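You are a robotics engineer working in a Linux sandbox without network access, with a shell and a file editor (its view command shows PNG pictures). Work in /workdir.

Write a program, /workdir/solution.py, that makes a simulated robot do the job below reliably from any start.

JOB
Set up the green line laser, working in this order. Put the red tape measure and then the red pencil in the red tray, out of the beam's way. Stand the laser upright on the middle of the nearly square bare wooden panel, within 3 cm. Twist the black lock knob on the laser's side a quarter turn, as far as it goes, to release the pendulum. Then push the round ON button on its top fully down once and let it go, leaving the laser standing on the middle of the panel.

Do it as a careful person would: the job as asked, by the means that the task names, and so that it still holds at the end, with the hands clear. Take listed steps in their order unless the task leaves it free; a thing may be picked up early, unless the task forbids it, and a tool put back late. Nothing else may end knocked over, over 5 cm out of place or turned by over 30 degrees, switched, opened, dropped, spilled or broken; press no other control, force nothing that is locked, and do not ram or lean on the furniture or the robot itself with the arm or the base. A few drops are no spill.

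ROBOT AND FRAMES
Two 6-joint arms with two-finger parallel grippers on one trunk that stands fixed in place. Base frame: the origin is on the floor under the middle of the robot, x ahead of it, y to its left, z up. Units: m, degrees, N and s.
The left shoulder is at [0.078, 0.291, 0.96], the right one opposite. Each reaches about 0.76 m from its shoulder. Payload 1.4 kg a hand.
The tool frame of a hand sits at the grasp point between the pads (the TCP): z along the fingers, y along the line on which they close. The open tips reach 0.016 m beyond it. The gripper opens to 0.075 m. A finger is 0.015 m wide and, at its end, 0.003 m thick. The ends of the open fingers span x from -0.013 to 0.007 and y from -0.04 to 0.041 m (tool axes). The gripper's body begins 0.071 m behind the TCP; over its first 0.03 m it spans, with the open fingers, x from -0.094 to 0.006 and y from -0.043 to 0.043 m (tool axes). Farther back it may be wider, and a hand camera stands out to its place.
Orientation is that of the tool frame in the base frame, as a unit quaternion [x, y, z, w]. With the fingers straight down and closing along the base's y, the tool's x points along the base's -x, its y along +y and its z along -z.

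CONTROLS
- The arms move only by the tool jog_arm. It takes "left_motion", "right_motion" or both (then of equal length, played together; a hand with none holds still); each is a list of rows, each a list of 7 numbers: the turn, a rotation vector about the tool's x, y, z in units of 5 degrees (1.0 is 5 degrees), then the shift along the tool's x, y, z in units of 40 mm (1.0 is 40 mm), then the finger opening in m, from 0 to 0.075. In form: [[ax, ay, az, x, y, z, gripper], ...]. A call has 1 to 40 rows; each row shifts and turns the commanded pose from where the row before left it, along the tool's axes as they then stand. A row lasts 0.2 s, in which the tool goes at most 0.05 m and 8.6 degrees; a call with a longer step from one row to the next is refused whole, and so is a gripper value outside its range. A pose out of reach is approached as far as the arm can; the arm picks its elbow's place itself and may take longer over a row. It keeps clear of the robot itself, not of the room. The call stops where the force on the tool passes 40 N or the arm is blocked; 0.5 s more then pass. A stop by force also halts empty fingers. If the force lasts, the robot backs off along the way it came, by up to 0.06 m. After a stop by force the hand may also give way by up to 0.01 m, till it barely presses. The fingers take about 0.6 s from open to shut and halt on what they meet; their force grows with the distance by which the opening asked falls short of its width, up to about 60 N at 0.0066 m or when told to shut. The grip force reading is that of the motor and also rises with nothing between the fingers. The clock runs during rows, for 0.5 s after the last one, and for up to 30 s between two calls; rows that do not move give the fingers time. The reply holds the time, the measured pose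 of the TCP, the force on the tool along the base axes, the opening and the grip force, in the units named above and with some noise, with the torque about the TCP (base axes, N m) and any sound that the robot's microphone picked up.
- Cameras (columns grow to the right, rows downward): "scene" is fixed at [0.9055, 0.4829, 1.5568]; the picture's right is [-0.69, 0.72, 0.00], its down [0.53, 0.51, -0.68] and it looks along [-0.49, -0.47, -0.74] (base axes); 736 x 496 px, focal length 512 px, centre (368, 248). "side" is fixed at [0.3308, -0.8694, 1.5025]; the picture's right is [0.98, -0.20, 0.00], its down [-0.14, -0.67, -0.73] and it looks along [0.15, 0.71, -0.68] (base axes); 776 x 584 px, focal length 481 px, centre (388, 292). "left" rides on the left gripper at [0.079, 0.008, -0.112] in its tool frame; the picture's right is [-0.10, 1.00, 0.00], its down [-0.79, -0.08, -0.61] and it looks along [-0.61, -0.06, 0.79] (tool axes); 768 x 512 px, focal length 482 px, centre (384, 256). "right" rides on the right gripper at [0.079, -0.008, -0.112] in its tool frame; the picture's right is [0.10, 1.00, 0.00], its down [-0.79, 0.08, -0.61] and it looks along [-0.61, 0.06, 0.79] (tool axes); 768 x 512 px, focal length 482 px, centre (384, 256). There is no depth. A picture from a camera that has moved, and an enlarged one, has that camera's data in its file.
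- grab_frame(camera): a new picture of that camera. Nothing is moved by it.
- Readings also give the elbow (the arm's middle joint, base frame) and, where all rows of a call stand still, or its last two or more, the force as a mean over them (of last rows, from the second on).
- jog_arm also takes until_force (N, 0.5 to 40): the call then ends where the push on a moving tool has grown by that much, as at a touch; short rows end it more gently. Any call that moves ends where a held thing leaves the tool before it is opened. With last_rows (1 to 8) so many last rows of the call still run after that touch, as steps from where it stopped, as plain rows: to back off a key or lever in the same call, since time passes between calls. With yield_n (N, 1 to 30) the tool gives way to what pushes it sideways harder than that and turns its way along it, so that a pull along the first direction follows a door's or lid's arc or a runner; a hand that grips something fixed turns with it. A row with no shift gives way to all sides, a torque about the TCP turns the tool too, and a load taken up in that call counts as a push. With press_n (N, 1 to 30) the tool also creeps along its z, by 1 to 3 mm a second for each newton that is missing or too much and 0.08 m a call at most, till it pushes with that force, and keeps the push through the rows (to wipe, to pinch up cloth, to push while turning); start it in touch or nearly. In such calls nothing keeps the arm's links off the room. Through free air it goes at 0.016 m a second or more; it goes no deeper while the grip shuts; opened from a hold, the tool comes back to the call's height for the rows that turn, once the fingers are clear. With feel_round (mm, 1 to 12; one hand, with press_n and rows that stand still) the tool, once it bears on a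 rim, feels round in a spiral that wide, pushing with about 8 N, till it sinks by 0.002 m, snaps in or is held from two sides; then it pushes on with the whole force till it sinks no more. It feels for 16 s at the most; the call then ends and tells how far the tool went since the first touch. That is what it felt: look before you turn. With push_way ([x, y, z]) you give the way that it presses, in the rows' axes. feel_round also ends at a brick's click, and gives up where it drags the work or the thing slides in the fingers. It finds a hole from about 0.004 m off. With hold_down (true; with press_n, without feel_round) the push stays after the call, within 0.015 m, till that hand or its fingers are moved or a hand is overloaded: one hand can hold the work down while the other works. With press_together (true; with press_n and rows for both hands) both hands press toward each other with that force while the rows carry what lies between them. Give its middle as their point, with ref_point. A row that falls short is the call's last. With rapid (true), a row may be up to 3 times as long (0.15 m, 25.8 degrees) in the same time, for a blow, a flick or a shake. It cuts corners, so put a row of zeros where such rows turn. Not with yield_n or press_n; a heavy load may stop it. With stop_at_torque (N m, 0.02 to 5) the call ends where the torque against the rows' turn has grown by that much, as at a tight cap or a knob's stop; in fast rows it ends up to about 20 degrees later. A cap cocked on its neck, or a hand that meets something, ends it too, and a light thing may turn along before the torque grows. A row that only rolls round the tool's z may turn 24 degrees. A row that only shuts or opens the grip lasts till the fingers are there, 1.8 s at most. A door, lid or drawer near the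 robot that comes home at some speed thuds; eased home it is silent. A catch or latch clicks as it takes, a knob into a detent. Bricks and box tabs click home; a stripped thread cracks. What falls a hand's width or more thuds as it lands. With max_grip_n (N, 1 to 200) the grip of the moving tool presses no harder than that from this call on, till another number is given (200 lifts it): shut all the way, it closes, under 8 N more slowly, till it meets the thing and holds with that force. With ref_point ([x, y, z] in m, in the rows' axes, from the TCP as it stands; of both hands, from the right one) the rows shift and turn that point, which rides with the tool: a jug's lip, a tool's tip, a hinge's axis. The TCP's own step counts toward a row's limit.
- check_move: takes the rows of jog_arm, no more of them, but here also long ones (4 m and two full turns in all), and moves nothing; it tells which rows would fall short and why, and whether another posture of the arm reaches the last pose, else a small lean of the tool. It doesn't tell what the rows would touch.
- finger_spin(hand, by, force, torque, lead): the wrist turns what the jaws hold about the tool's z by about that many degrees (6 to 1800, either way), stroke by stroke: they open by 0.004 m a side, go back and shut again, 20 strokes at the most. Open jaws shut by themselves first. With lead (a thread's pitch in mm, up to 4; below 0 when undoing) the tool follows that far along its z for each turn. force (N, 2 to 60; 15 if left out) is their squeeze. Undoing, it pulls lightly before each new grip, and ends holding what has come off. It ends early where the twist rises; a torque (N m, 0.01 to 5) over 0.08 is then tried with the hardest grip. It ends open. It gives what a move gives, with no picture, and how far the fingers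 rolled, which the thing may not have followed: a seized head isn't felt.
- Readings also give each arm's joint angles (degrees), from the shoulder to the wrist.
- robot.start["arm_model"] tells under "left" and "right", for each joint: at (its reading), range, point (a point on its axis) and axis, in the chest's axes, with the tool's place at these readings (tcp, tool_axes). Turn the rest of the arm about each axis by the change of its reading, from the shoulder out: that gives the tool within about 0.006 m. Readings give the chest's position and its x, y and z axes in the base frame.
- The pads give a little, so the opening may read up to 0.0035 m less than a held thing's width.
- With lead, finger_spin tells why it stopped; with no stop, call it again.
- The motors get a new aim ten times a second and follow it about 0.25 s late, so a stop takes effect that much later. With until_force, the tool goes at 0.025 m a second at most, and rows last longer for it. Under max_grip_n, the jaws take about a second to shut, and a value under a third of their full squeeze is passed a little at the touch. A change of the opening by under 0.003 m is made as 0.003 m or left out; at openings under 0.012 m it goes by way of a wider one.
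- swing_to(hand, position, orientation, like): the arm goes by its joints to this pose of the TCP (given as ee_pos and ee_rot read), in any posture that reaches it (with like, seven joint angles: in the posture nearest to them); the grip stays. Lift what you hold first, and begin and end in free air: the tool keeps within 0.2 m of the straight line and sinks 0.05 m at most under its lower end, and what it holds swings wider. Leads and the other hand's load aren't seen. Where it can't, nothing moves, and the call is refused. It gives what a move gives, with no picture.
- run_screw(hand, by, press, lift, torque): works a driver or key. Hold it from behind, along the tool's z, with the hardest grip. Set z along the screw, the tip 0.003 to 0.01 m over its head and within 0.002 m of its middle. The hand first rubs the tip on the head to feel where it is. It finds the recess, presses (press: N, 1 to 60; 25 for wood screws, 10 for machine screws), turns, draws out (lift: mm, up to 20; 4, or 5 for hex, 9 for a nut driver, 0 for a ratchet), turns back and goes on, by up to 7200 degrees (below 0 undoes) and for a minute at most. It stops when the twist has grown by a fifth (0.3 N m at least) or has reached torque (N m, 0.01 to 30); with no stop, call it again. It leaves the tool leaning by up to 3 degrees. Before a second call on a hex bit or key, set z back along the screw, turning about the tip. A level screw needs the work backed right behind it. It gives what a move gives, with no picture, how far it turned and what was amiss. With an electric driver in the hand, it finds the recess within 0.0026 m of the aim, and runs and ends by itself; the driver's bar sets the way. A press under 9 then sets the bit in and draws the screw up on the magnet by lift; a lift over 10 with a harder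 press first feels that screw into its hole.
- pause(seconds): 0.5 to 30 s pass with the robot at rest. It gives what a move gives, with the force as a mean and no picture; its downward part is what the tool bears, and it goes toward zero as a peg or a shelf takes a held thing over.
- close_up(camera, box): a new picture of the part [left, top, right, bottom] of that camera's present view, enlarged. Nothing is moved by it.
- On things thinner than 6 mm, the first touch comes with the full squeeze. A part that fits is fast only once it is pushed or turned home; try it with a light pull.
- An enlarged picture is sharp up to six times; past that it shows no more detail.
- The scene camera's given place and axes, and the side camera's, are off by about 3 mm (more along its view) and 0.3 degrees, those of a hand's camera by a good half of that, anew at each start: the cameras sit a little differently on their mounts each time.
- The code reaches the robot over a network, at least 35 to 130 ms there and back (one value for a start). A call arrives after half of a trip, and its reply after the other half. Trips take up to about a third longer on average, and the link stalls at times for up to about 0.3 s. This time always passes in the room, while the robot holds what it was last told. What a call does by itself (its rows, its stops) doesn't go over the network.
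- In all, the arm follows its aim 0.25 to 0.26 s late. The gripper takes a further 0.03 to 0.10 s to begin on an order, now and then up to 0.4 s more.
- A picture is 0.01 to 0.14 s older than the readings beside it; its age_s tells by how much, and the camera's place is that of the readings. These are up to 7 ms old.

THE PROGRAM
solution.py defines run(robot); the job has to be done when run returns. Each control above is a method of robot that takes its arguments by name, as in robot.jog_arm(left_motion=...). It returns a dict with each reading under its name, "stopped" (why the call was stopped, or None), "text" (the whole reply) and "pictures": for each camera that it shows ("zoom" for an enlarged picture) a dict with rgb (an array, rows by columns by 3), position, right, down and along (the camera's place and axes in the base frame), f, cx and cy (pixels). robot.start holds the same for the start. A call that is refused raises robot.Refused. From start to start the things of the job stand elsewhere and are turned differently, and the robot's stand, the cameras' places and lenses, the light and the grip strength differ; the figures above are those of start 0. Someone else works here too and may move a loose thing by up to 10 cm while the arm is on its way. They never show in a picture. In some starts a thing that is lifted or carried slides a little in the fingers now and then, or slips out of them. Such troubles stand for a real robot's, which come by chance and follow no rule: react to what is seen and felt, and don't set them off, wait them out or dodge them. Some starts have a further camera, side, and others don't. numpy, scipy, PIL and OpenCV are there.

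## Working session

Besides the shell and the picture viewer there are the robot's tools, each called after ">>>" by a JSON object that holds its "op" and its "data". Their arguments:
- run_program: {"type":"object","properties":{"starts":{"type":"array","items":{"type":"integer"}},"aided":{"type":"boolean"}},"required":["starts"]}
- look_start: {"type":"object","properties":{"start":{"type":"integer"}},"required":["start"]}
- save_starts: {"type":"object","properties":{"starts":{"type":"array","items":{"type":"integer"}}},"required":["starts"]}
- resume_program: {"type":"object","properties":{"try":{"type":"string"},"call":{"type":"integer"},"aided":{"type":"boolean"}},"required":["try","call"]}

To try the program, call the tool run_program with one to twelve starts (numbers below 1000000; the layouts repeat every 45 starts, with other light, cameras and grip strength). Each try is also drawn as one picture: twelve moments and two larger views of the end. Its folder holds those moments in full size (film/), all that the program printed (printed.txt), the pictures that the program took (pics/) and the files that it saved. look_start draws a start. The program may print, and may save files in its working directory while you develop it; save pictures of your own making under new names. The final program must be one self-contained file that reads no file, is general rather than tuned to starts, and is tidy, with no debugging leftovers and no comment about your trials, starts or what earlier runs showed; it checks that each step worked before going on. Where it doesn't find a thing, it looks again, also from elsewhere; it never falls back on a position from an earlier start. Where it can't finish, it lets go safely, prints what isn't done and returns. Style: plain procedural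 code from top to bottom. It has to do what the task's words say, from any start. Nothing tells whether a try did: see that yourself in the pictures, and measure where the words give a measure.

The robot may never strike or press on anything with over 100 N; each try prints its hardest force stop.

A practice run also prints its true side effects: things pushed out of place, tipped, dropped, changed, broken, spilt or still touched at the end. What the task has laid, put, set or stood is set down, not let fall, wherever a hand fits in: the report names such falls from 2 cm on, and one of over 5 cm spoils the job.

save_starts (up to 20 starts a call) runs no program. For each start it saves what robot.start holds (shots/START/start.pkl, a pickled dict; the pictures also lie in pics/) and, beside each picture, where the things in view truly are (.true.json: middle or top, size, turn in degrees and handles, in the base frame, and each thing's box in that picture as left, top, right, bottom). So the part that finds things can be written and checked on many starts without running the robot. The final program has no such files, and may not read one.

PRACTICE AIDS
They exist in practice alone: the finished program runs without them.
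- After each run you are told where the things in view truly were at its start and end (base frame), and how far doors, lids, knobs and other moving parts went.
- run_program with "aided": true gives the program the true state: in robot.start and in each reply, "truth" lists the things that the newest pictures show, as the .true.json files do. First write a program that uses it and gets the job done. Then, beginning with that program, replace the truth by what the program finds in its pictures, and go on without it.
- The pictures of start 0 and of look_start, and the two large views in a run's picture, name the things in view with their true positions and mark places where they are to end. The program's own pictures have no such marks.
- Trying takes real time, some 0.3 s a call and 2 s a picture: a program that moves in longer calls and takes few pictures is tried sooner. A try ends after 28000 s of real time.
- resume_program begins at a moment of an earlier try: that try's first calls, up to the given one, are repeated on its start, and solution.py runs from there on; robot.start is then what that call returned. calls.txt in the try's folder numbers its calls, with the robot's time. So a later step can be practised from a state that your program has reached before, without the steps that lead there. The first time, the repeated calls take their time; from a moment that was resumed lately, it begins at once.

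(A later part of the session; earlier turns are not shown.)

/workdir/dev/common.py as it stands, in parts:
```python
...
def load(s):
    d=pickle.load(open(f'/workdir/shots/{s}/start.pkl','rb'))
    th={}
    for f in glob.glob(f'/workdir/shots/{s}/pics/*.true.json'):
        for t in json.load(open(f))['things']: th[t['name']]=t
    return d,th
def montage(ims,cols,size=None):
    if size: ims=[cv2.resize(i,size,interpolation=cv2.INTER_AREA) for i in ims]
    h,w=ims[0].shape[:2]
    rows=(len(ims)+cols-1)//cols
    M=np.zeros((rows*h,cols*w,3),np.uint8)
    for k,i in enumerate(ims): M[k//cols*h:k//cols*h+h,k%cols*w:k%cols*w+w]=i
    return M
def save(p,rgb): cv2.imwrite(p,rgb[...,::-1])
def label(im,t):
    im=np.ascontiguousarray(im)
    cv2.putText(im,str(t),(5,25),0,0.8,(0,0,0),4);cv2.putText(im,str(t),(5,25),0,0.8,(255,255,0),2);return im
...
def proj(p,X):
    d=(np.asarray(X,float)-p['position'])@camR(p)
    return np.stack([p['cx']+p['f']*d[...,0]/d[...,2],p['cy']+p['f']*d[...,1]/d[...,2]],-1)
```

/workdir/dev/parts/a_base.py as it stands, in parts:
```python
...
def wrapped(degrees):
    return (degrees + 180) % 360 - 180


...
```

```bash
cd /workdir; ls; ls dev dev/parts runs; cat dev/parts/a_base.py dev/parts/b_see.py
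```

```text
dev
pics
runs
shots
solution.py
start0
dev:
arm0.py
col.py
common.py
ex1.py
ex2.py
fing.py
fing2.py
fing_left.npy
fing_right.npy
fit1.py
fit2.py
kin.py
lag.py
loc6.pkl
loc7_1.pkl
loc7_2.pkl
loc7_45.pkl
logwrap.py
m0.png
m12.png
m24.png
m36.png
m_1.txt
m_2.txt
m_45.txt
match.py
o1.txt
o2.txt
parts
rect.py
tab.py
tab2.py
tsee.py
z.png

dev/parts:
a_base.py
b_see.py

runs:
004_start45
005_start45
006_start45
007_start1
007_start2
007_start45
"""Set up the line laser: clear the tape measure and the pencil into the tray, stand the laser
on the panel, free its pendulum and switch it on.

Things are found by fitting their shapes to colour outlines in the pictures. The hands' readings
are corrected by matching the bench cloth's pattern between the hand cameras and the scene camera.
Poses are 4 x 4 matrices in the base frame; a thing's origin is the middle of its foot.
Lengths are in metres, angles in degrees.
"""
from itertools import product
from types import SimpleNamespace

import cv2
import numpy as np
from scipy import ndimage
from scipy.optimize import least_squares
from scipy.spatial.transform import Rotation

HANDS = ("left", "right")
BENCH_Z = 0.72
PANEL_HEIGHT = 0.018
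TRAY_FLOOR = 0.004


class GiveUp(Exception):
    """A step cannot be finished."""


# ---------------------------------------------------------------- poses

def shift(x, y, z):
    x, y, z = np.broadcast_arrays(x, y, z)
    pose = np.tile(np.eye(4), x.shape + (1, 1))
    pose[..., :3, 3] = np.stack([x, y, z], -1)
    return pose


def turn(axis, degrees):
    angle = np.radians(degrees)
    i, j = {"x": (1, 2), "y": (2, 0), "z": (0, 1)}[axis]
    pose = np.tile(np.eye(4), np.shape(angle) + (1, 1))
    pose[..., i, i] = pose[..., j, j] = np.cos(angle)
    pose[..., j, i] = np.sin(angle)
    pose[..., i, j] = -np.sin(angle)
    return pose


def standing(x, y, z, yaw):
    return shift(x, y, z) @ turn("z", yaw)


def nudged(pose, twist):
    """The pose shifted by twist[:3] and turned about its own origin by twist[3:], in base axes."""
    moved = pose.copy()
    moved[:3, 3] += twist[:3]
    moved[:3, :3] = cv2.Rodrigues(np.radians(twist[3:]))[0] @ pose[:3, :3]
    return moved


def twist_between(start, end):
    rotation = Rotation.from_matrix(end[:3, :3] @ start[:3, :3].T)
    return np.r_[end[:3, 3] - start[:3, 3], rotation.as_rotvec(degrees=True)]


def placed(pose, points):
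    return np.asarray(points) @ np.swapaxes(pose[..., :3, :3], -1, -2) + pose[..., None, :3, 3]


def yaw_of(pose):
    return np.degrees(np.arctan2(pose[..., 1, 0], pose[..., 0, 0]))


def tilt_of(pose):
    return np.degrees(np.arccos(np.clip(pose[2, 2], -1, 1)))


def wrapped(degrees):
    return (degrees + 180) % 360 - 180


def apart(first, second):
    """Level distance between two poses."""
    return np.linalg.norm(first[..., :2, 3] - second[..., :2, 3], axis=-1)


# ---------------------------------------------------------------- the things' shapes

def corners(xs, ys, zs):
    return np.array(list(product(xs, ys, zs)))


def discs(x, y, zs, radius):
    angles = np.radians(np.arange(0, 360, 15))
    return np.array([[x + radius * np.cos(a), y + radius * np.sin(a), z] for z in zs for a in angles])


def rounded_box(half_x, half_y, levels, radius):
    """levels: (height, inset) pairs."""
    angles = np.radians(np.arange(0, 91, 22.5))
    return np.array([[sx * (half_x - radius + (radius - inset) * np.cos(a)),
                      sy * (half_y - radius + (radius - inset) * np.sin(a)), z]
                     for z, inset in levels for a in angles for sx in (1, -1) for sy in (1, -1)])


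LASER_LEVELS = [(0.0165, 0.002), (0.022, 0.0), (0.088, 0.0), (0.0926, 0.0009), (0.0965, 0.0035),
                (0.0991, 0.0074), (0.1, 0.012)]
LASER_MARKS = [
    (discs(0, 0.015, (0.1, 0.1055), 0.0099), (0, 0, 1)),
    (discs(0.012, -0.018, (0.1005,), 0.005), (0, 0, 1)),
    (discs(-0.012, -0.018, (0.1005,), 0.005), (0, 0, 1)),
    (corners((-0.029, 0.029), (-0.0455,), (0.029, 0.087)), (0, -1, 0)),
    (corners((-0.018, 0.018), (0.045, 0.046), (0.043, 0.087)), (0, 1, 0)),
    (corners((0.035,), (-0.025, 0.025), (0.042, 0.07)), (1, 0, 0)),
]
# For each thing: its colour, the convex part that has this colour, marks of other colours on it
# with the way they face, its half extents and height, and the turn after which it looks the same.
THINGS = {
    "tray": SimpleNamespace(colour="red", body=rounded_box(0.125, 0.1, [(0, 0), (0.05, 0)], 0.008),
                            marks=[], size=(0.125, 0.1, 0.05), period=180),
    "panel": SimpleNamespace(colour="wood", body=corners((-0.09, 0.09), (-0.1, 0.1), (0, PANEL_HEIGHT)),
                             marks=[], size=(0.09, 0.1, PANEL_HEIGHT), period=180),
    "laser": SimpleNamespace(colour="green", body=rounded_box(0.035, 0.045, LASER_LEVELS, 0.012),
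                             marks=LASER_MARKS, size=(0.037, 0.047, 0.106), period=360),
    "tape": SimpleNamespace(colour="red", body=discs(0, 0, (0.035,), 0.0238),
                            marks=[], size=(0.035, 0.035, 0.035), period=20),
    "pencil": SimpleNamespace(colour="red", body=corners((-0.0775, 0.0775), (-0.0058, 0.0058), (0.0005, 0.007)),
                              marks=[], size=(0.095, 0.006, 0.008), period=180),
}


# ---------------------------------------------------------------- finding things in pictures

def view_of(picture):
    pose = shift(*picture["position"])
    axes = np.array([picture["right"], picture["down"], picture["along"]]).T
    pose[:3, :3] = Rotation.from_matrix(axes).as_matrix()
    rgb = np.asarray(picture["rgb"], np.float32) / 255
    hsv = cv2.cvtColor(cv2.GaussianBlur(rgb, (0, 0), 0.7), cv2.COLOR_RGB2HSV)
    return SimpleNamespace(rgb=rgb, hsv=hsv, pose=pose, f=picture["f"],
                           centre=np.array([picture["cx"], picture["cy"]]) - 0.5)


def project(view, points):
    local = (points - view.pose[:3, 3]) @ view.pose[:3, :3]
    return view.centre + view.f * local[..., :2] / np.maximum(local[..., 2:], 0.01)


def on_level(view, pixels, z):
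    """Where the rays through these pixels meet the level z."""
    flat = (np.asarray(pixels, float) - view.centre) / view.f
    rays = np.concatenate([flat, np.ones_like(flat[..., :1])], -1) @ view.pose[:3, :3].T
    return view.pose[:3, 3] + rays * (z - view.pose[2, 3]) / np.minimum(rays[..., 2:], -1e-3)


def pixel_size(view, pose):
    return np.linalg.norm(pose[:3, 3] - view.pose[:3, 3]) / view.f


def colour_mask(view, colour):
    hue, saturation, value = np.moveaxis(view.hsv, -1, 0)
    middle, spread, least_saturation, least_value = {
        "red": (-2, 15, 0.36, 0.14), "wood": (36, 13, 0.22, 0.25), "green": (118, 30, 0.22, 0.08)}[colour]
    return (np.abs(wrapped(hue - middle)) < spread) & (saturation > least_saturation) & (value > least_value)


def hull_of(view, pose, points):
    return cv2.convexHull(project(view, placed(pose, points)).astype(np.float32))[:, 0]


def filled(view, pose, points, margin=0):
    """Mask of the pixels that a convex shape covers."""
    mask = np.zeros(view.rgb.shape[:2], np.uint8)
    outline = np.round(np.clip(hull_of(view, pose, points), -1e4, 1e4)).astype(np.int32)
    cv2.fillConvexPoly(mask, outline, 1)
    if margin:
        cv2.polylines(mask, [outline], True, 1, 2 * int(margin) + 1)
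    return mask > 0


def outline_points(mask):
    """Points between the mask's pixels and their neighbours outside it."""
    rows, columns = np.nonzero(mask[:, 1:] != mask[:, :-1])
    across = np.c_[columns + 0.5, rows]
    rows, columns = np.nonzero(mask[1:] != mask[:-1])
    return np.r_[across, np.c_[columns, rows + 0.5]]


def visible_parts(view, name, pose):
    eye = placed(np.linalg.inv(pose), [view.pose[:3, 3]])[0]
    facing = [points for points, normal in THINGS[name].marks
              if (eye - points[0]) @ normal > 0.15 * np.linalg.norm(eye)]
    return [THINGS[name].body] + facing


def outline_gaps(view, parts, pose, points):
    """Signed distance in pixels from each point to the nearest outline of the parts."""
    gaps = []
    for part in parts:
        hull = hull_of(view, pose, part).astype(float)
        sides = np.roll(hull, -1, 0) - hull
        normals = sides[:, ::-1] * (1, -1) / (np.linalg.norm(sides, axis=1, keepdims=True) + 1e-9)
        gaps.append((points @ normals.T - (hull * normals).sum(1)).max(1))
    gaps = np.array(gaps)
    return gaps[np.abs(gaps).argmin(0), np.arange(len(points))]


def fit_outline(view, name, pose, points, freedom, widths=(0.006, 0.002, 0.0006)):
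    """Move the pose till the thing's outlines lie on the points; freedom is its spread on six axes."""
    points = points[::len(points) // 350 + 1]
    parts = visible_parts(view, name, pose)
    freedom = np.asarray(freedom, float)
    spread = np.diag(freedom)[freedom > 0]

    def residuals(steps, width):
        gaps = outline_gaps(view, parts, nudged(pose, (steps - 1) @ spread), points) / width
        return np.r_[gaps / np.sqrt(1 + gaps ** 2), steps - 1]

    steps = np.ones(len(spread))
    for width in widths:
        pixels = max(width / pixel_size(view, pose), 1.0)
        steps = least_squares(residuals, steps, args=(pixels,), diff_step=1e-3, max_nfev=15, xtol=1e-3).x
    return nudged(pose, (steps - 1) @ spread)


def match_of(view, name, pose, mask, points):
    """0 to 1: how much of the thing's outline is seen, less any colour that spills over it."""
    parts = visible_parts(view, name, pose)
    slack = max(0.0012 / pixel_size(view, pose), 1.2)
    hulls = [hull_of(view, pose, part) for part in parts]
    length = sum(np.abs(np.roll(hull, -1, 0) - hull).sum() for hull in hulls)
    seen = (np.abs(outline_gaps(view, parts, pose, points)) < slack).sum() / length
    inside = (mask & filled(view, pose, parts[0], slack)).sum() / mask.sum()
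    return min(seen, 1.0) * inside ** 2


def blobs_of(view, name, known):
    """Connected patches of the thing's colour, leaving out other things of that colour."""
    mask = colour_mask(view, THINGS[name].colour)
    if name in ("tape", "pencil") and "tray" in known:
        margin = 1 + 0.002 / pixel_size(view, known["tray"])
        mask &= ~filled(view, known["tray"], THINGS["tray"].body, margin)
    count, labels, stats, _ = cv2.connectedComponentsWithStats(mask.astype(np.uint8))
    largest = np.argsort(-stats[1:, cv2.CC_STAT_AREA])[:25] + 1
    return [labels == k for k in largest if stats[k, cv2.CC_STAT_AREA] > 30]


def support_z(known, name, x, y):
    """Height of what a thing stands on at this place."""
    if name != "panel" and "panel" in known:
        local = placed(np.linalg.inv(known["panel"]), [[x, y, 0]])[0]
        if (np.abs(local[:2]) < THINGS["panel"].size[:2]).all():
            return BENCH_Z + PANEL_HEIGHT
    return BENCH_Z


def search(view, name, known, near=None, radius=0.15):
    """Fit the thing to each likely patch of its colour: a list of (match, pose), best first."""
    thing = THINGS[name]
    found = []
    for blob in blobs_of(view, name, known):
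        middle = np.argwhere(blob).mean(0)[::-1]
        x, y, _ = on_level(view, middle, BENCH_Z + thing.body[:, 2].mean())
        z = support_z(known, name, x, y)
        x, y, _ = on_level(view, middle, z + (thing.body[:, 2].min() + thing.body[:, 2].max()) / 2)
        guesses = standing(x, y, z, np.arange(0, thing.period, 20))
        if np.hypot(x, y) > 1.1 or x < -0.2 or (near is not None and apart(guesses[0], near) > radius):
            continue
        areas = [cv2.contourArea(hull_of(view, guess, thing.body)) for guess in guesses]
        if not 0.25 * min(areas) < blob.sum() < 1.6 * max(areas):
            continue
        points = outline_points(blob if thing.marks else ndimage.binary_fill_holes(blob))
        freedom = (0.05, 0.05, 0, 0, 0, 30)
        rough = [fit_outline(view, name, guess, points[::len(points) // 120 + 1], freedom, (0.015, 0.004))
                 for guess in guesses]
        rough.sort(key=lambda pose: -match_of(view, name, pose, blob, points))
        for pose in rough[:2]:
            pose = fit_outline(view, name, pose, points, (0.02, 0.02, 0.002, 0, 0, 10))
            found.append((match_of(view, name, pose, blob, points), pose))
    return sorted(found, key=lambda entry: -entry[0])
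```

```bash
cd /workdir/dev; cat common.py logwrap.py arm0.py match.py tsee.py
```

```text
import pickle, json, glob, os
import numpy as np, cv2
def load(s):
    d=pickle.load(open(f'/workdir/shots/{s}/start.pkl','rb'))
    th={}
    for f in glob.glob(f'/workdir/shots/{s}/pics/*.true.json'):
        for t in json.load(open(f))['things']: th[t['name']]=t
    return d,th
def montage(ims,cols,size=None):
    if size: ims=[cv2.resize(i,size,interpolation=cv2.INTER_AREA) for i in ims]
    h,w=ims[0].shape[:2]
    rows=(len(ims)+cols-1)//cols
    M=np.zeros((rows*h,cols*w,3),np.uint8)
    for k,i in enumerate(ims): M[k//cols*h:k//cols*h+h,k%cols*w:k%cols*w+w]=i
    return M
def save(p,rgb): cv2.imwrite(p,rgb[...,::-1])
def label(im,t):
    im=np.ascontiguousarray(im)
    cv2.putText(im,str(t),(5,25),0,0.8,(0,0,0),4);cv2.putText(im,str(t),(5,25),0,0.8,(255,255,0),2);return im
from scipy.spatial.transform import Rotation as Rot
from scipy.optimize import least_squares
np.set_printoptions(precision=4,suppress=True,linewidth=200)
def rundir(k): return glob.glob(f'/workdir/runs/{k:03d}_*')[0] if isinstance(k,int) else glob.glob('/workdir/runs/%03d_start%s'%(int(k.split('_')[0]),k.split('_')[1]))[0]
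def runlog(k): return pickle.load(open(rundir(k)+'/log.pkl','rb'))
def runpics(k):
    """pictures in order: (call index, camera, dict with rgb)"""
    L=runlog(k); d=rundir(k); out=[]
    files=sorted(glob.glob(d+'/pics/*.png'))
    byn={}
    for f in files:
        n,c=os.path.basename(f)[:-4].split('_'); byn.setdefault(int(n),{})[c]=f
    ns=sorted(byn); j=0
    for i,(name,kw,r) in enumerate(L):
        if r['pictures']:
            for c,p in r['pictures'].items():
                p=dict(p); p['file']=byn[ns[j]][c]; p['camera']=kw.get('camera',c); p['zoom']=c=='zoom'
                out.append((i,c,p))
            j+=1
    return L,out
def rgb(p):
    if 'rgb' not in p: p['rgb']=np.ascontiguousarray(cv2.imread(p['file'])[...,::-1])
    return p['rgb']
def camR(p): return np.array([p['right'],p['down'],p['along']],float).T
def camK(p): return np.array([[p['f'],0,p['cx']],[0,p['f'],p['cy']],[0,0,1.]])
def proj(p,X):
    d=(np.asarray(X,float)-p['position'])@camR(p)
    return np.stack([p['cx']+p['f']*d[...,0]/d[...,2],p['cy']+p['f']*d[...,1]/d[...,2]],-1)


# ---- development logging ----
import pickle as _pickle
class _Log:
    def __init__(self, robot):
        self._r = robot; self.Refused = robot.Refused; self.start = robot.start; self.log = []
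        self._add('start', {}, robot.start)
    def _add(self, name, kw, r):
        rr = {k: v for k, v in r.items() if k != 'pictures'}
        rr['pictures'] = {c: {a: b for a, b in p.items() if a != 'rgb'} for c, p in r.get('pictures', {}).items()}
        self.log.append((name, kw, rr))
    def __getattr__(self, name):
        f = getattr(self._r, name)
        def g(**kw):
            try:
                r = f(**kw)
            except self.Refused as e:
                self.log.append((name, kw, {'refused': str(e), 'pictures': {}})); raise
            self._add(name, kw, r)
            return r
        return g
_run = run
def run(robot):
    w = _Log(robot)
    try:
        _run(w)
    finally:
        _pickle.dump(w.log, open('log.pkl', 'wb'))
import numpy as np, cv2
from scipy.spatial.transform import Rotation as Rot
BASE={'left':np.array([0.06,0.3,0.96]),'right':np.array([0.06,-0.3,0.96])}
DOWN=np.diag([-1.,1,-1])
def Rz(a): return Rot.from_euler('z',a,degrees=True).as_matrix()
def Ry(a): return Rot.from_euler('y',a,degrees=True).as_matrix()
def Rx(a): return Rot.from_euler('x',a,degrees=True).as_matrix()
FORE=np.hypot(0.245,0.06); BEND=np.degrees(np.arctan2(0.06,0.245))
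def fk(h,q):
    "q: heading, shoulder, elbow, pitch, yaw, roll (left/right alike)"
    A=Rz(q[0]); p=BASE[h]+A@[0.02,0,0]
    A=A@Ry(q[1]); p=p+A@[0,0,0.264]
    A=A@Ry(q[2]-90); p=p+A@[0.245,0,0.06]
    A=A@Ry(q[3]-90); p=p+A@[0,0,-0.074]
    R=A@Rx(q[4])@Rz(q[5])@DOWN
    return p+R@[0.044,0,0.1663],R
def ik(h,p,R):
    c=p-R@[0.044,0,0.1663]-BASE[h]
    hd=np.degrees(np.arctan2(c[1],c[0]))
    M=Rz(-hd)@R@DOWN
    pitch,yaw,roll=Rot.from_matrix(M).as_euler('YXZ',degrees=True)
    r=np.hypot(c[0],c[1])-0.02+0.074*np.sin(np.radians(pitch)); z=c[2]+0.074*np.cos(np.radians(pitch))
    k=(r*r+z*z-0.264**2-FORE**2)/(2*0.264*FORE)
    if abs(k)>1: return None
    e=np.arccos(k)
    sh=np.degrees(np.arctan2(r,z)-np.arctan2(FORE*np.sin(e),0.264+FORE*np.cos(e)))
    el=np.degrees(e)+BEND
    return np.array([hd,sh,el,pitch+180-sh-el,yaw,roll])
def qread(r,h):
    q=np.array(r[h+'_joint angles'])[[0,1,3,4,5,6]]; s=1 if h=='left' else -1
    return np.array([-s*q[0],q[1],q[2],q[3],s*(q[4]-90),s*q[5]])
def pose(r,h): return np.array(r[h+'_ee_pos']),Rot.from_quat(r[h+'_ee_rot']).as_matrix()
def proj(p,X):
    d=np.asarray(X)-p['position']
    z=d@p['along']
    return np.array([p['cx']+p['f']*(d@p['right'])/z,p['cy']+p['f']*(d@p['down'])/z])
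from common import *
import time
TZ=0.72; RES=0.001
X0,Y0,NX,NY=0.2,-0.8,800,1400
def planeH(p,z=TZ):
    R=camR(p); A=np.array([[0,RES,X0-p['position'][0]],[RES,0,Y0-p['position'][1]],[0,0,z-p['position'][2]]])
    K=camK(p); K[:2,2]-=0.5
    return K@R.T@A
def ortho(p,mask=None):
    im=rgb(p).astype(np.float32)
    H=planeH(p)
    o=cv2.warpPerspective(cv2.GaussianBlur(im,(0,0),0.8),H,(NY,NX),flags=cv2.INTER_LINEAR|cv2.WARP_INVERSE_MAP)
    m=np.ones(im.shape[:2],np.uint8) if mask is None else mask
    m=cv2.warpPerspective(m,H,(NY,NX),flags=cv2.INTER_NEAREST|cv2.WARP_INVERSE_MAP)
    return o,m
def band(o,m):
    g=np.log(o.mean(2)+8); sat=(o.max(2)-o.min(2))/(o.max(2)+1)
    m=cv2.erode(((m>0)&(sat<0.3)).astype(np.uint8),np.ones((5,5))).astype(np.float32)
    b=lambda s:cv2.GaussianBlur(g*m,(0,0),s)/(cv2.GaussianBlur(m,(0,0),s)+1e-4)
    d=(b(1.2)-b(5))*m
    d/=np.sqrt(cv2.GaussianBlur(d*d,(0,0),6))+0.01
    return d,m
def reference(ps):
    acc=np.zeros((NX,NY),np.float32);w=acc.copy()
    for p in ps:
        d,m=band(*ortho(p)); acc+=d*m; w+=m
    return acc/np.maximum(w,1),w>0
def handmask(p):
    m=np.ones((512,768),np.uint8); m[380:]=0
    cv2.fillPoly(m,[np.array([[262,160],[280,200],[280,400],[0,400]]),np.array([[500,160],[490,400],[768,400]])],0)
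    return m
def locate(p,ref,refm,search=45):
    p=dict(p); 
    for it,(S,h) in enumerate(((search,24),(6,16))):
        d,m=band(*ortho(p,handmask(p)))
        obj=[];img=[];H=planeH(p)
        for x in range(S+h,NX-S-h,16):
            for y in range(S+h,NY-S-h,16):
                if m[x-h:x+h,y-h:y+h].mean()<0.8 or not refm[x,y]: continue
                if np.hypot(X0+x*RES-p['position'][0],Y0+y*RES-p['position'][1])>0.45: continue
                c=cv2.matchTemplate(ref[x-h-S:x+h+S,y-h-S:y+h+S],d[x-h:x+h,y-h:y+h],cv2.TM_CCOEFF_NORMED)
                _,v,_,(b,a)=cv2.minMaxLoc(c)
                if v<0.4 or min(a,b)<1 or max(a,b)>2*S-1: continue
                da=(c[a-1,b]-c[a+1,b])/(2*(c[a-1,b]-2*v+c[a+1,b]));db=(c[a,b-1]-c[a,b+1])/(2*(c[a,b-1]-2*v+c[a,b+1]))
                obj.append([X0+(x+a+da-S)*RES,Y0+(y+b+db-S)*RES,TZ]); q=H@[y,x,1]; img.append(q[:2]/q[2]+0.5)
        if len(obj)<10: return None
        obj=np.array(obj);img=np.array(img)
        R=camR(p); rv=cv2.Rodrigues(R.T)[0]; tv=(-R.T@p['position']).reshape(3,1)
        Hh,inl=cv2.findHomography(obj[:,:2],img,cv2.RANSAC,3.0 if it==0 else 1.2)
        inl=inl.ravel()>0
        ok,rv,tv=cv2.solvePnP(obj[inl],img[inl],camK(p),None,rv,tv,True)
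        R=cv2.Rodrigues(rv)[0].T
        p.update(position=(-R@tv).ravel(),right=R[:,0],down=R[:,1],along=R[:,2])
    p['obj']=obj[inl];p['img']=img[inl];p['n']=len(obj)
    p['rms']=np.sqrt(((proj(p,obj[inl])-img[inl])**2).sum(1).mean())
    return p
if __name__=='__main__':
    import sys
    k=sys.argv[1]
    L,P=runpics(k)
    ref,refm=reference([p for i,c,p in P if c=='zoom' and p['camera']=='scene'])

    out=[]
    for i,c,p in P:
        if c not in('left','right'): continue
        t=time.time();q=locate(p,ref,refm)
        j=i
        while c+'_ee_pos' not in L[j][2]: j-=1
        r=L[j][2]
        if q is None: print(i,c,'fail');continue
        D=camR(q)@camR(p).T
        tcp=np.array(r[c+'_ee_pos']); tt=q['position']+D@(tcp-p['position'])
        print(i,c,len(q['obj']),q['n'],'%.2f'%q['rms'],'rot',np.round(Rot.from_matrix(D).as_rotvec(degrees=True),1),'tcp',np.round((tt-tcp)*1000,1),r[c+'_joint angles'],'%.1f'%(time.time()-t))
        q.pop('rgb',None);p.pop('rgb',None);out.append((i,c,p,q,r))
    pickle.dump((L[0][2],out),open(f'loc{k}.pkl','wb'))
import sys,time
from common import load,save,montage,label,np
exec(open('parts/a_base.py').read()+open('parts/b_see.py').read())
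N={'tray':'coffee pod tray','panel':'bare wood panel','laser':'line laser','tape':'tape measure','pencil':"carpenter's pencil"}
for s in range(int(sys.argv[1]),int(sys.argv[2])):
    d,th=load(s); v=view_of(d['pictures'][sys.argv[3]]); known={}; o='%2d'%s; t=time.time()
    for n in N:
        f=search(v,n,known)
        if not f: o+=f' | {n} NONE'; continue
        known[n]=P=f[0][1]; e=(P[:2,3]-th[N[n]]['centre'][:2])*1000; per=THINGS[n].period
        ey=(yaw_of(P)-th[N[n]]['yaw']+per/2)%per-per/2 if n!='tape' else 0
        oth=max([m for m,p in f if apart(p,P)>0.05]+[0])
        o+=' | %.2f/%.2f %2.0f %3.0f%s'%(f[0][0],oth,np.hypot(*e),ey,' BAD' if np.hypot(*e)>28 or abs(ey)>8 else '')
    print(o,'%.1fs'%(time.time()-t),flush=True)
```

```bash
cd /workdir/dev; cat fit2.py ex2.py rect.py fing2.py; cat ../shots/0/pics/*scene.true.json | head -c 3500
```

```text
from common import *
from arm0 import *
import sys
MP={'left':np.array([0.0790,0.0077,-0.1130]),'right':np.array([0.0787,-0.0076,-0.1121])}
def mount(h):
    s=1 if h=='left' else -1
    a=np.array([-0.6092,-0.0595*s,0.7908]);r=np.array([-0.0972*s,0.9953,0]);a/=np.linalg.norm(a);r-=a*(a@r);r/=np.linalg.norm(r)
    return np.array([r,np.cross(a,r),a]).T
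def jac(h,q):
    p,R=fk(h,q);Jp=[];Jr=[]
    for k in range(6):
        d=np.zeros(6);d[k]=0.01;a,A=fk(h,q+d);Jp.append((a-p)*100*1000);Jr.append(Rot.from_matrix(A@R.T).as_rotvec(degrees=True)*100)
    return np.array(Jp).T,np.array(Jr).T
def data(k,h):
    st,out=pickle.load(open(f'loc{k}.pkl','rb'));D=[]
    for i,c,p,q,r in out:
        if c!=h: continue
        Rr=Rot.from_matrix(camR(p)@mount(h).T).as_matrix();Rt=camR(q)@mount(h).T
        pr=p['position']-Rr@MP[h];pt=q['position']-Rt@MP[h]
        D.append((ik(h,pr,Rr),pr,Rr,(pt-pr)*1000,Rot.from_matrix(Rt@Rr.T).as_rotvec(degrees=True),r))
    return D
if __name__=='__main__':
  for k in ('7_45','7_1','7_2'):
    for h in ('left','right'):
        D=data(k,h)
        A=np.vstack([np.c_[jac(h,d[0])[1][:,[0,1,4,5]],d[2][:,:2]] for d in D]);b=np.concatenate([d[4] for d in D])
        x=np.linalg.lstsq(A[:,:4],b,rcond=None)[0];print(k,h,'rot',x,'res',(b-A[:,:4]@x).reshape(-1,3).std(0))
        b=np.concatenate([d[3] for d in D])
        for name,f in (('const',lambda d:np.eye(3)),('const+tool',lambda d:np.c_[np.eye(3),d[2]]),('const+J',lambda d:np.c_[np.eye(3),jac(h,d[0])[0]]),('const+tool+J',lambda d:np.c_[np.eye(3),d[2],jac(h,d[0])[0][:,:5]])):
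            A=np.vstack([f(d) for d in D]);x=np.linalg.lstsq(A,b,rcond=None)[0];print('    ',name,np.round(x,2),'res',np.round((b-A@x).reshape(-1,3).std(0),2))
cmd={}
def send(robot,h,poses,grip=0.075,still=2,**kw):
    p0,R0=cmd[h]; rows=[]
    for p,R in poses:
        rows.append([*(Rot.from_matrix(R0.T@R).as_rotvec(degrees=True)/5),*(R0.T@(p-p0)/0.04),grip]); p0,R0=p,R
    rows+=[[0,0,0,0,0,0,grip]]*still
    r=robot.jog_arm(**{h+'_motion':[[float(x) for x in row] for row in rows]},**kw)
    q0=ik(h,*cmd[h]); cmd[h]=(p0,R0); q1=ik(h,p0,R0)
    pm,Rm=pose(r,h)
    print(h,'t',r['time_s'],'q',np.round(q1,1),'dq',np.round(q1-q0,1),'lag',np.round(q1-qread(r,h),1),'mm',np.round((pm-p0)*1000,1),'F',r[h+'_wrist_force'],r['stopped'],[k for k in r if 'reach' in k or 'short' in k])
    return r
def jmove(robot,h,q,**kw):
    q0=ik(h,*cmd[h]); n=1
    while True:
        P=[fk(h,q0+(q-q0)*k/n) for k in range(n+1)]
        if all(np.linalg.norm(a[0]-b[0])<0.035 and Rot.from_matrix(a[1].T@b[1]).magnitude()<0.14 for a,b in zip(P,P[1:])): break
        n+=1
    return send(robot,h,P[1:],**kw)
def zoom(robot,cam,X,half):
    p=robot.start['pictures'][cam]; H,W=p['rgb'].shape[:2]
    u,v=proj(p,X); w=half; hh=half*H/W
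    u=np.clip(u,w,W-w);v=np.clip(v,hh,H-hh)
    return robot.close_up(camera=cam,box=[int(u-w),int(v-hh),int(u+w),int(v+hh)])
def run(robot):
    np.set_printoptions(linewidth=250,suppress=True)
    s=robot.start; rng=np.random.default_rng(1)
    for h in ('left','right'): cmd[h]=pose(s,h)
    for x in (0.5,0.68):
      for y in (-0.5,-0.25,0,0.25):
        zoom(robot,'scene',[x,y,0.72],110)
    for h,sg in (('right',-1),('left',1)):
        home=ik(h,*cmd[h]); n=0
        while n<16:
            p=np.array([rng.uniform(0.4,0.65),sg*rng.uniform(0.0,0.4),rng.uniform(0.9,0.93)])
            R=Rz(rng.uniform(-90,90))@Ry(-rng.uniform(-10,45))@Rx(rng.uniform(-15,15))@DOWN
            q=ik(h,p,R)
            if q is None or q[2]<45 or abs(q[3])>78 or abs(q[5])>105: continue
            a=R@[-0.61,0,0.79]; c=p+R@[0.079,0,-0.112]; hit=c+(a+0.25*R@[0.79,0,0.61])*(c[2]-0.72)/-(a+0.25*R@[0.79,0,0.61])[2]
            if a[2]>-0.5 or not 0.48<hit[0]<0.7: continue
            n+=1
            jmove(robot,h,q); robot.grab_frame(camera=h)
            if n in (3,6):
                for cam in s['pictures']:
                    if cam in ('scene','side'): zoom(robot,cam,p+R@[0,0,-0.07],110)
        print('small steps')
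        for d in (0.3,0.3,0.3,0.3,0.3,1,-0.3,-0.3,-0.3,-0.3,-0.3,-0.3,-0.3,-1):
            jmove(robot,h,ik(h,*cmd[h])+d,still=0)
        jmove(robot,h,home)
from common import *
def rectify(p,O,U,V,half,res=0.0002):
    n=int(2*half/res); a=(np.arange(n)+0.5)*res-half
    X=O+a[None,:,None]*U+a[:,None,None]*V
    uv=(proj(p,X)-0.5).astype(np.float32)
    im=cv2.remap(rgb(p),uv[...,0],uv[...,1],cv2.INTER_CUBIC)
    im=np.clip((im/255.)**0.7*255,0,255).astype(np.uint8)
    for k in range(-10,11):
        c=int(n/2+k*0.01/res)
        for j in range(-10,11):
            cv2.drawMarker(im,(c,int(n/2+j*0.01/res)),(255,255,0) if j and k else (0,255,255),0,5)
    return im
def yawR(a): return Rot.from_euler('z',a,degrees=True).as_matrix()
if __name__=='__main__':
    z=pickle.load(open(rundir(4)+'/zooms.pkl','rb'))
    st,out=pickle.load(open('loc6.pkl','rb')); Q={i:q for i,c,p,q,r in out if i}
    R=yawR(58);O=np.array([0.559,0.309,0.72]);X,Y,Z=R.T
    ims=[rectify(z['scene','line laser'],O+Z*0.1,X,-Y,0.06),rectify(z['scene','line laser'],O+Z*0.05-Y*0.045,X,-Z,0.06),rectify(z['side','line laser'],O+Z*0.05+X*0.034,Y,-Z,0.06),
      rectify(Q[36],O+Z*0.1,X,-Y,0.06),rectify(Q[48],O+Z*0.05+Y*0.045,X,-Z,0.06),rectify(Q[16],np.array([0.527,-0.222,0.755]),yawR(4)[:,0],-yawR(4)[:,1],0.06)]
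    save('z.png',montage(ims,3))
from common import *
from fit2 import mount,MP
from scipy.ndimage import map_coordinates
from scipy.optimize import minimize
cam={h:dict(position=MP[h],right=mount(h)[:,0],down=mount(h)[:,1],along=mount(h)[:,2],f=481.6,cx=384,cy=256) for h in MP}
ref={h:cv2.GaussianBlur(np.load(f'fing_{h}.npy'),(0,0),0.7) for h in MP}
pairs=[((270.5,290),(512.5,268)),((269.5,230),(505.5,210)),((260.5,201.5),(508.5,180)),((252.5,201),(516,178)),((213.5,255.5),(558,227)),((63.5,392.5),(698,332)),((43,427),(722,362))]
P=[]
for a,b in pairs:
    r=least_squares(lambda X:np.r_[proj(cam['left'],X*[1,-1,1])-a,proj(cam['left'],X)-b],[0,0.04,0]);P.append(r.x);print(r.x,r.fun)
r=least_squares(lambda X:np.r_[proj(cam['left'],[X[0],-0.0378,X[1]])-(267,440)],[0,0]);P=np.array([[r.x[0],0.0378,r.x[1]]]+P)[:-1]
def samples(P): return np.concatenate([a+(b-a)*np.linspace(0.1,0.9,9)[:,None] for a,b in zip(P,P[1:])])
def cost(x):
    S=samples(x.reshape(-1,3)/1000);c=0
    for h in MP:
        for s in (1,-1):
            uv=proj(cam[h],S*[1,s,1])-0.5;c-=map_coordinates(ref[h],[uv[:,1],uv[:,0]],order=3,prefilter=False).mean()
    return c+0.0005*((x-P.ravel()*1000)**2).sum()
print(cost(P.ravel()*1000));r=minimize(cost,P.ravel()*1000,method='BFGS',options=dict(eps=0.02));print(r.fun);print(np.round(r.x.reshape(-1,3),1))
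{"time_s": 0.0, "things": [{"name": "tape measure", "centre": [0.527, -0.222, 0.737], "size": [0.074, 0.068, 0.035], "yaw": 4.0, "tilt": 0, "foot_top_z": [0.72, 0.755], "box": [233, 230, 274, 262]}, {"name": "coffee pod tray", "centre": [0.531, -0.45, 0.745], "size": [0.25, 0.2, 0.05], "yaw": 104.0, "tilt": 0, "foot_top_z": [0.72, 0.77], "box": [123, 151, 263, 247]}, {"name": "carpenter's pencil", "centre": [0.518, -0.14, 0.724], "size": [0.173, 0.012, 0.008], "yaw": 180.0, "tilt": 0, "foot_top_z": [0.72, 0.727], "box": [249, 245, 315, 293]}, {"name": "line laser", "centre": [0.559, 0.309, 0.77], "size": [0.074, 0.094, 0.1], "yaw": 58.0, "tilt": 0, "foot_top_z": [0.72, 0.82], "box": [403, 375, 474, 450]}, {"name": "bare wood panel", "centre": [0.533, 0.065, 0.729], "size": [0.18, 0.2, 0.018], "yaw": -90.0, "tilt": 0, "foot_top_z": [0.72, 0.738], "box": [275, 271, 414, 393]}, {"name": "laser pendulum lock", "centre": [0.605, 0.28, 0.778], "handles": [[0.609, 0.277, 0.778]], "moves": "turns", "axis": [-0.85, 0.53, 0.0], "pivot": [0.597, 0.285, 0.778], "now": 0.0, "shut_open": [0.0, 90.0], "box": [398, 408, 413, 425]}, {"name": "line laser power button", "centre": [0.546, 0.317, 0.822], "handles": [[0.546, 0.317, 0.826]], "moves": "slides", "axis": [0.0, 0.0, -1.0], "now": -0.0, "shut_open": [0.0, 0.004], "box": [444, 387, 457, 401]}]}
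```

View /workdir/start0/pics/000_scene.png

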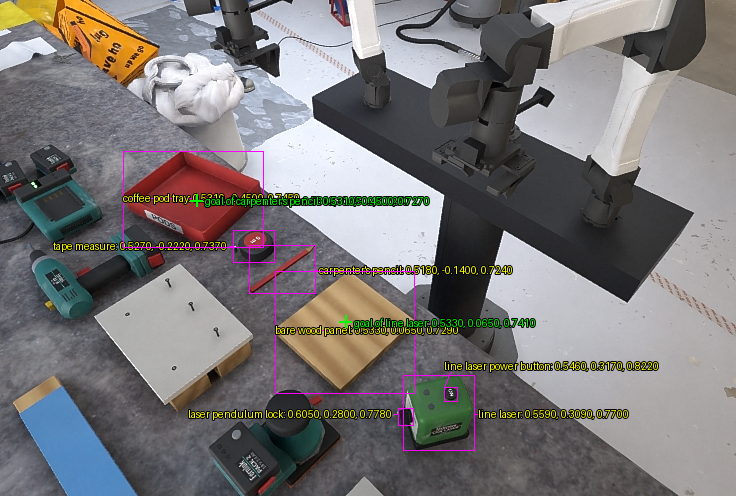

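View /workdir/start0/pics/000_left.png

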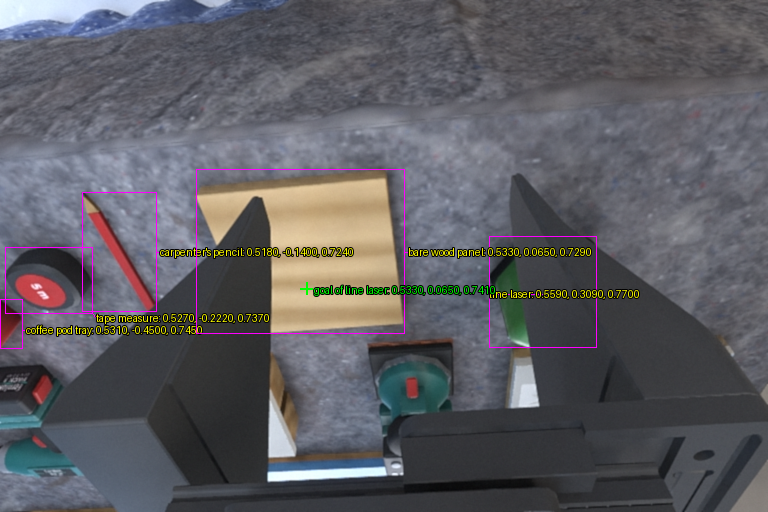

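```bash
cd /workdir/dev; export OMP_NUM_THREADS=1; cat > t1.py <<'E'
from common import *
exec(open('parts/a_base.py').read()+open('parts/b_see.py').read())
ims=[]
for s in range(0,32):
    d,th=load(s); p=d['pictures']['scene']; t=th['line laser']
    c=proj(p,t['centre']); r=0.085*p['f']/np.linalg.norm(np.array(t['centre'])-p['position'])
    e=np.array(p['position'])-t['centre']; rel=wrapped(np.degrees(np.arctan2(e[1],e[0]))-t['yaw'])
    M=np.array([[r/90,0,c[0]-r],[0,r/90,c[1]-r]])
    im=cv2.warpAffine(p['rgb'],M,(180,180),flags=cv2.INTER_CUBIC|cv2.WARP_INVERSE_MAP)
    ims.append((rel,label(im,'%d %d'%(s,rel))))
ims.sort(key=lambda a:a[0])
save('z.png',montage([i for _,i in ims],8))
E
python t1.py
```

```text
(no output)
```

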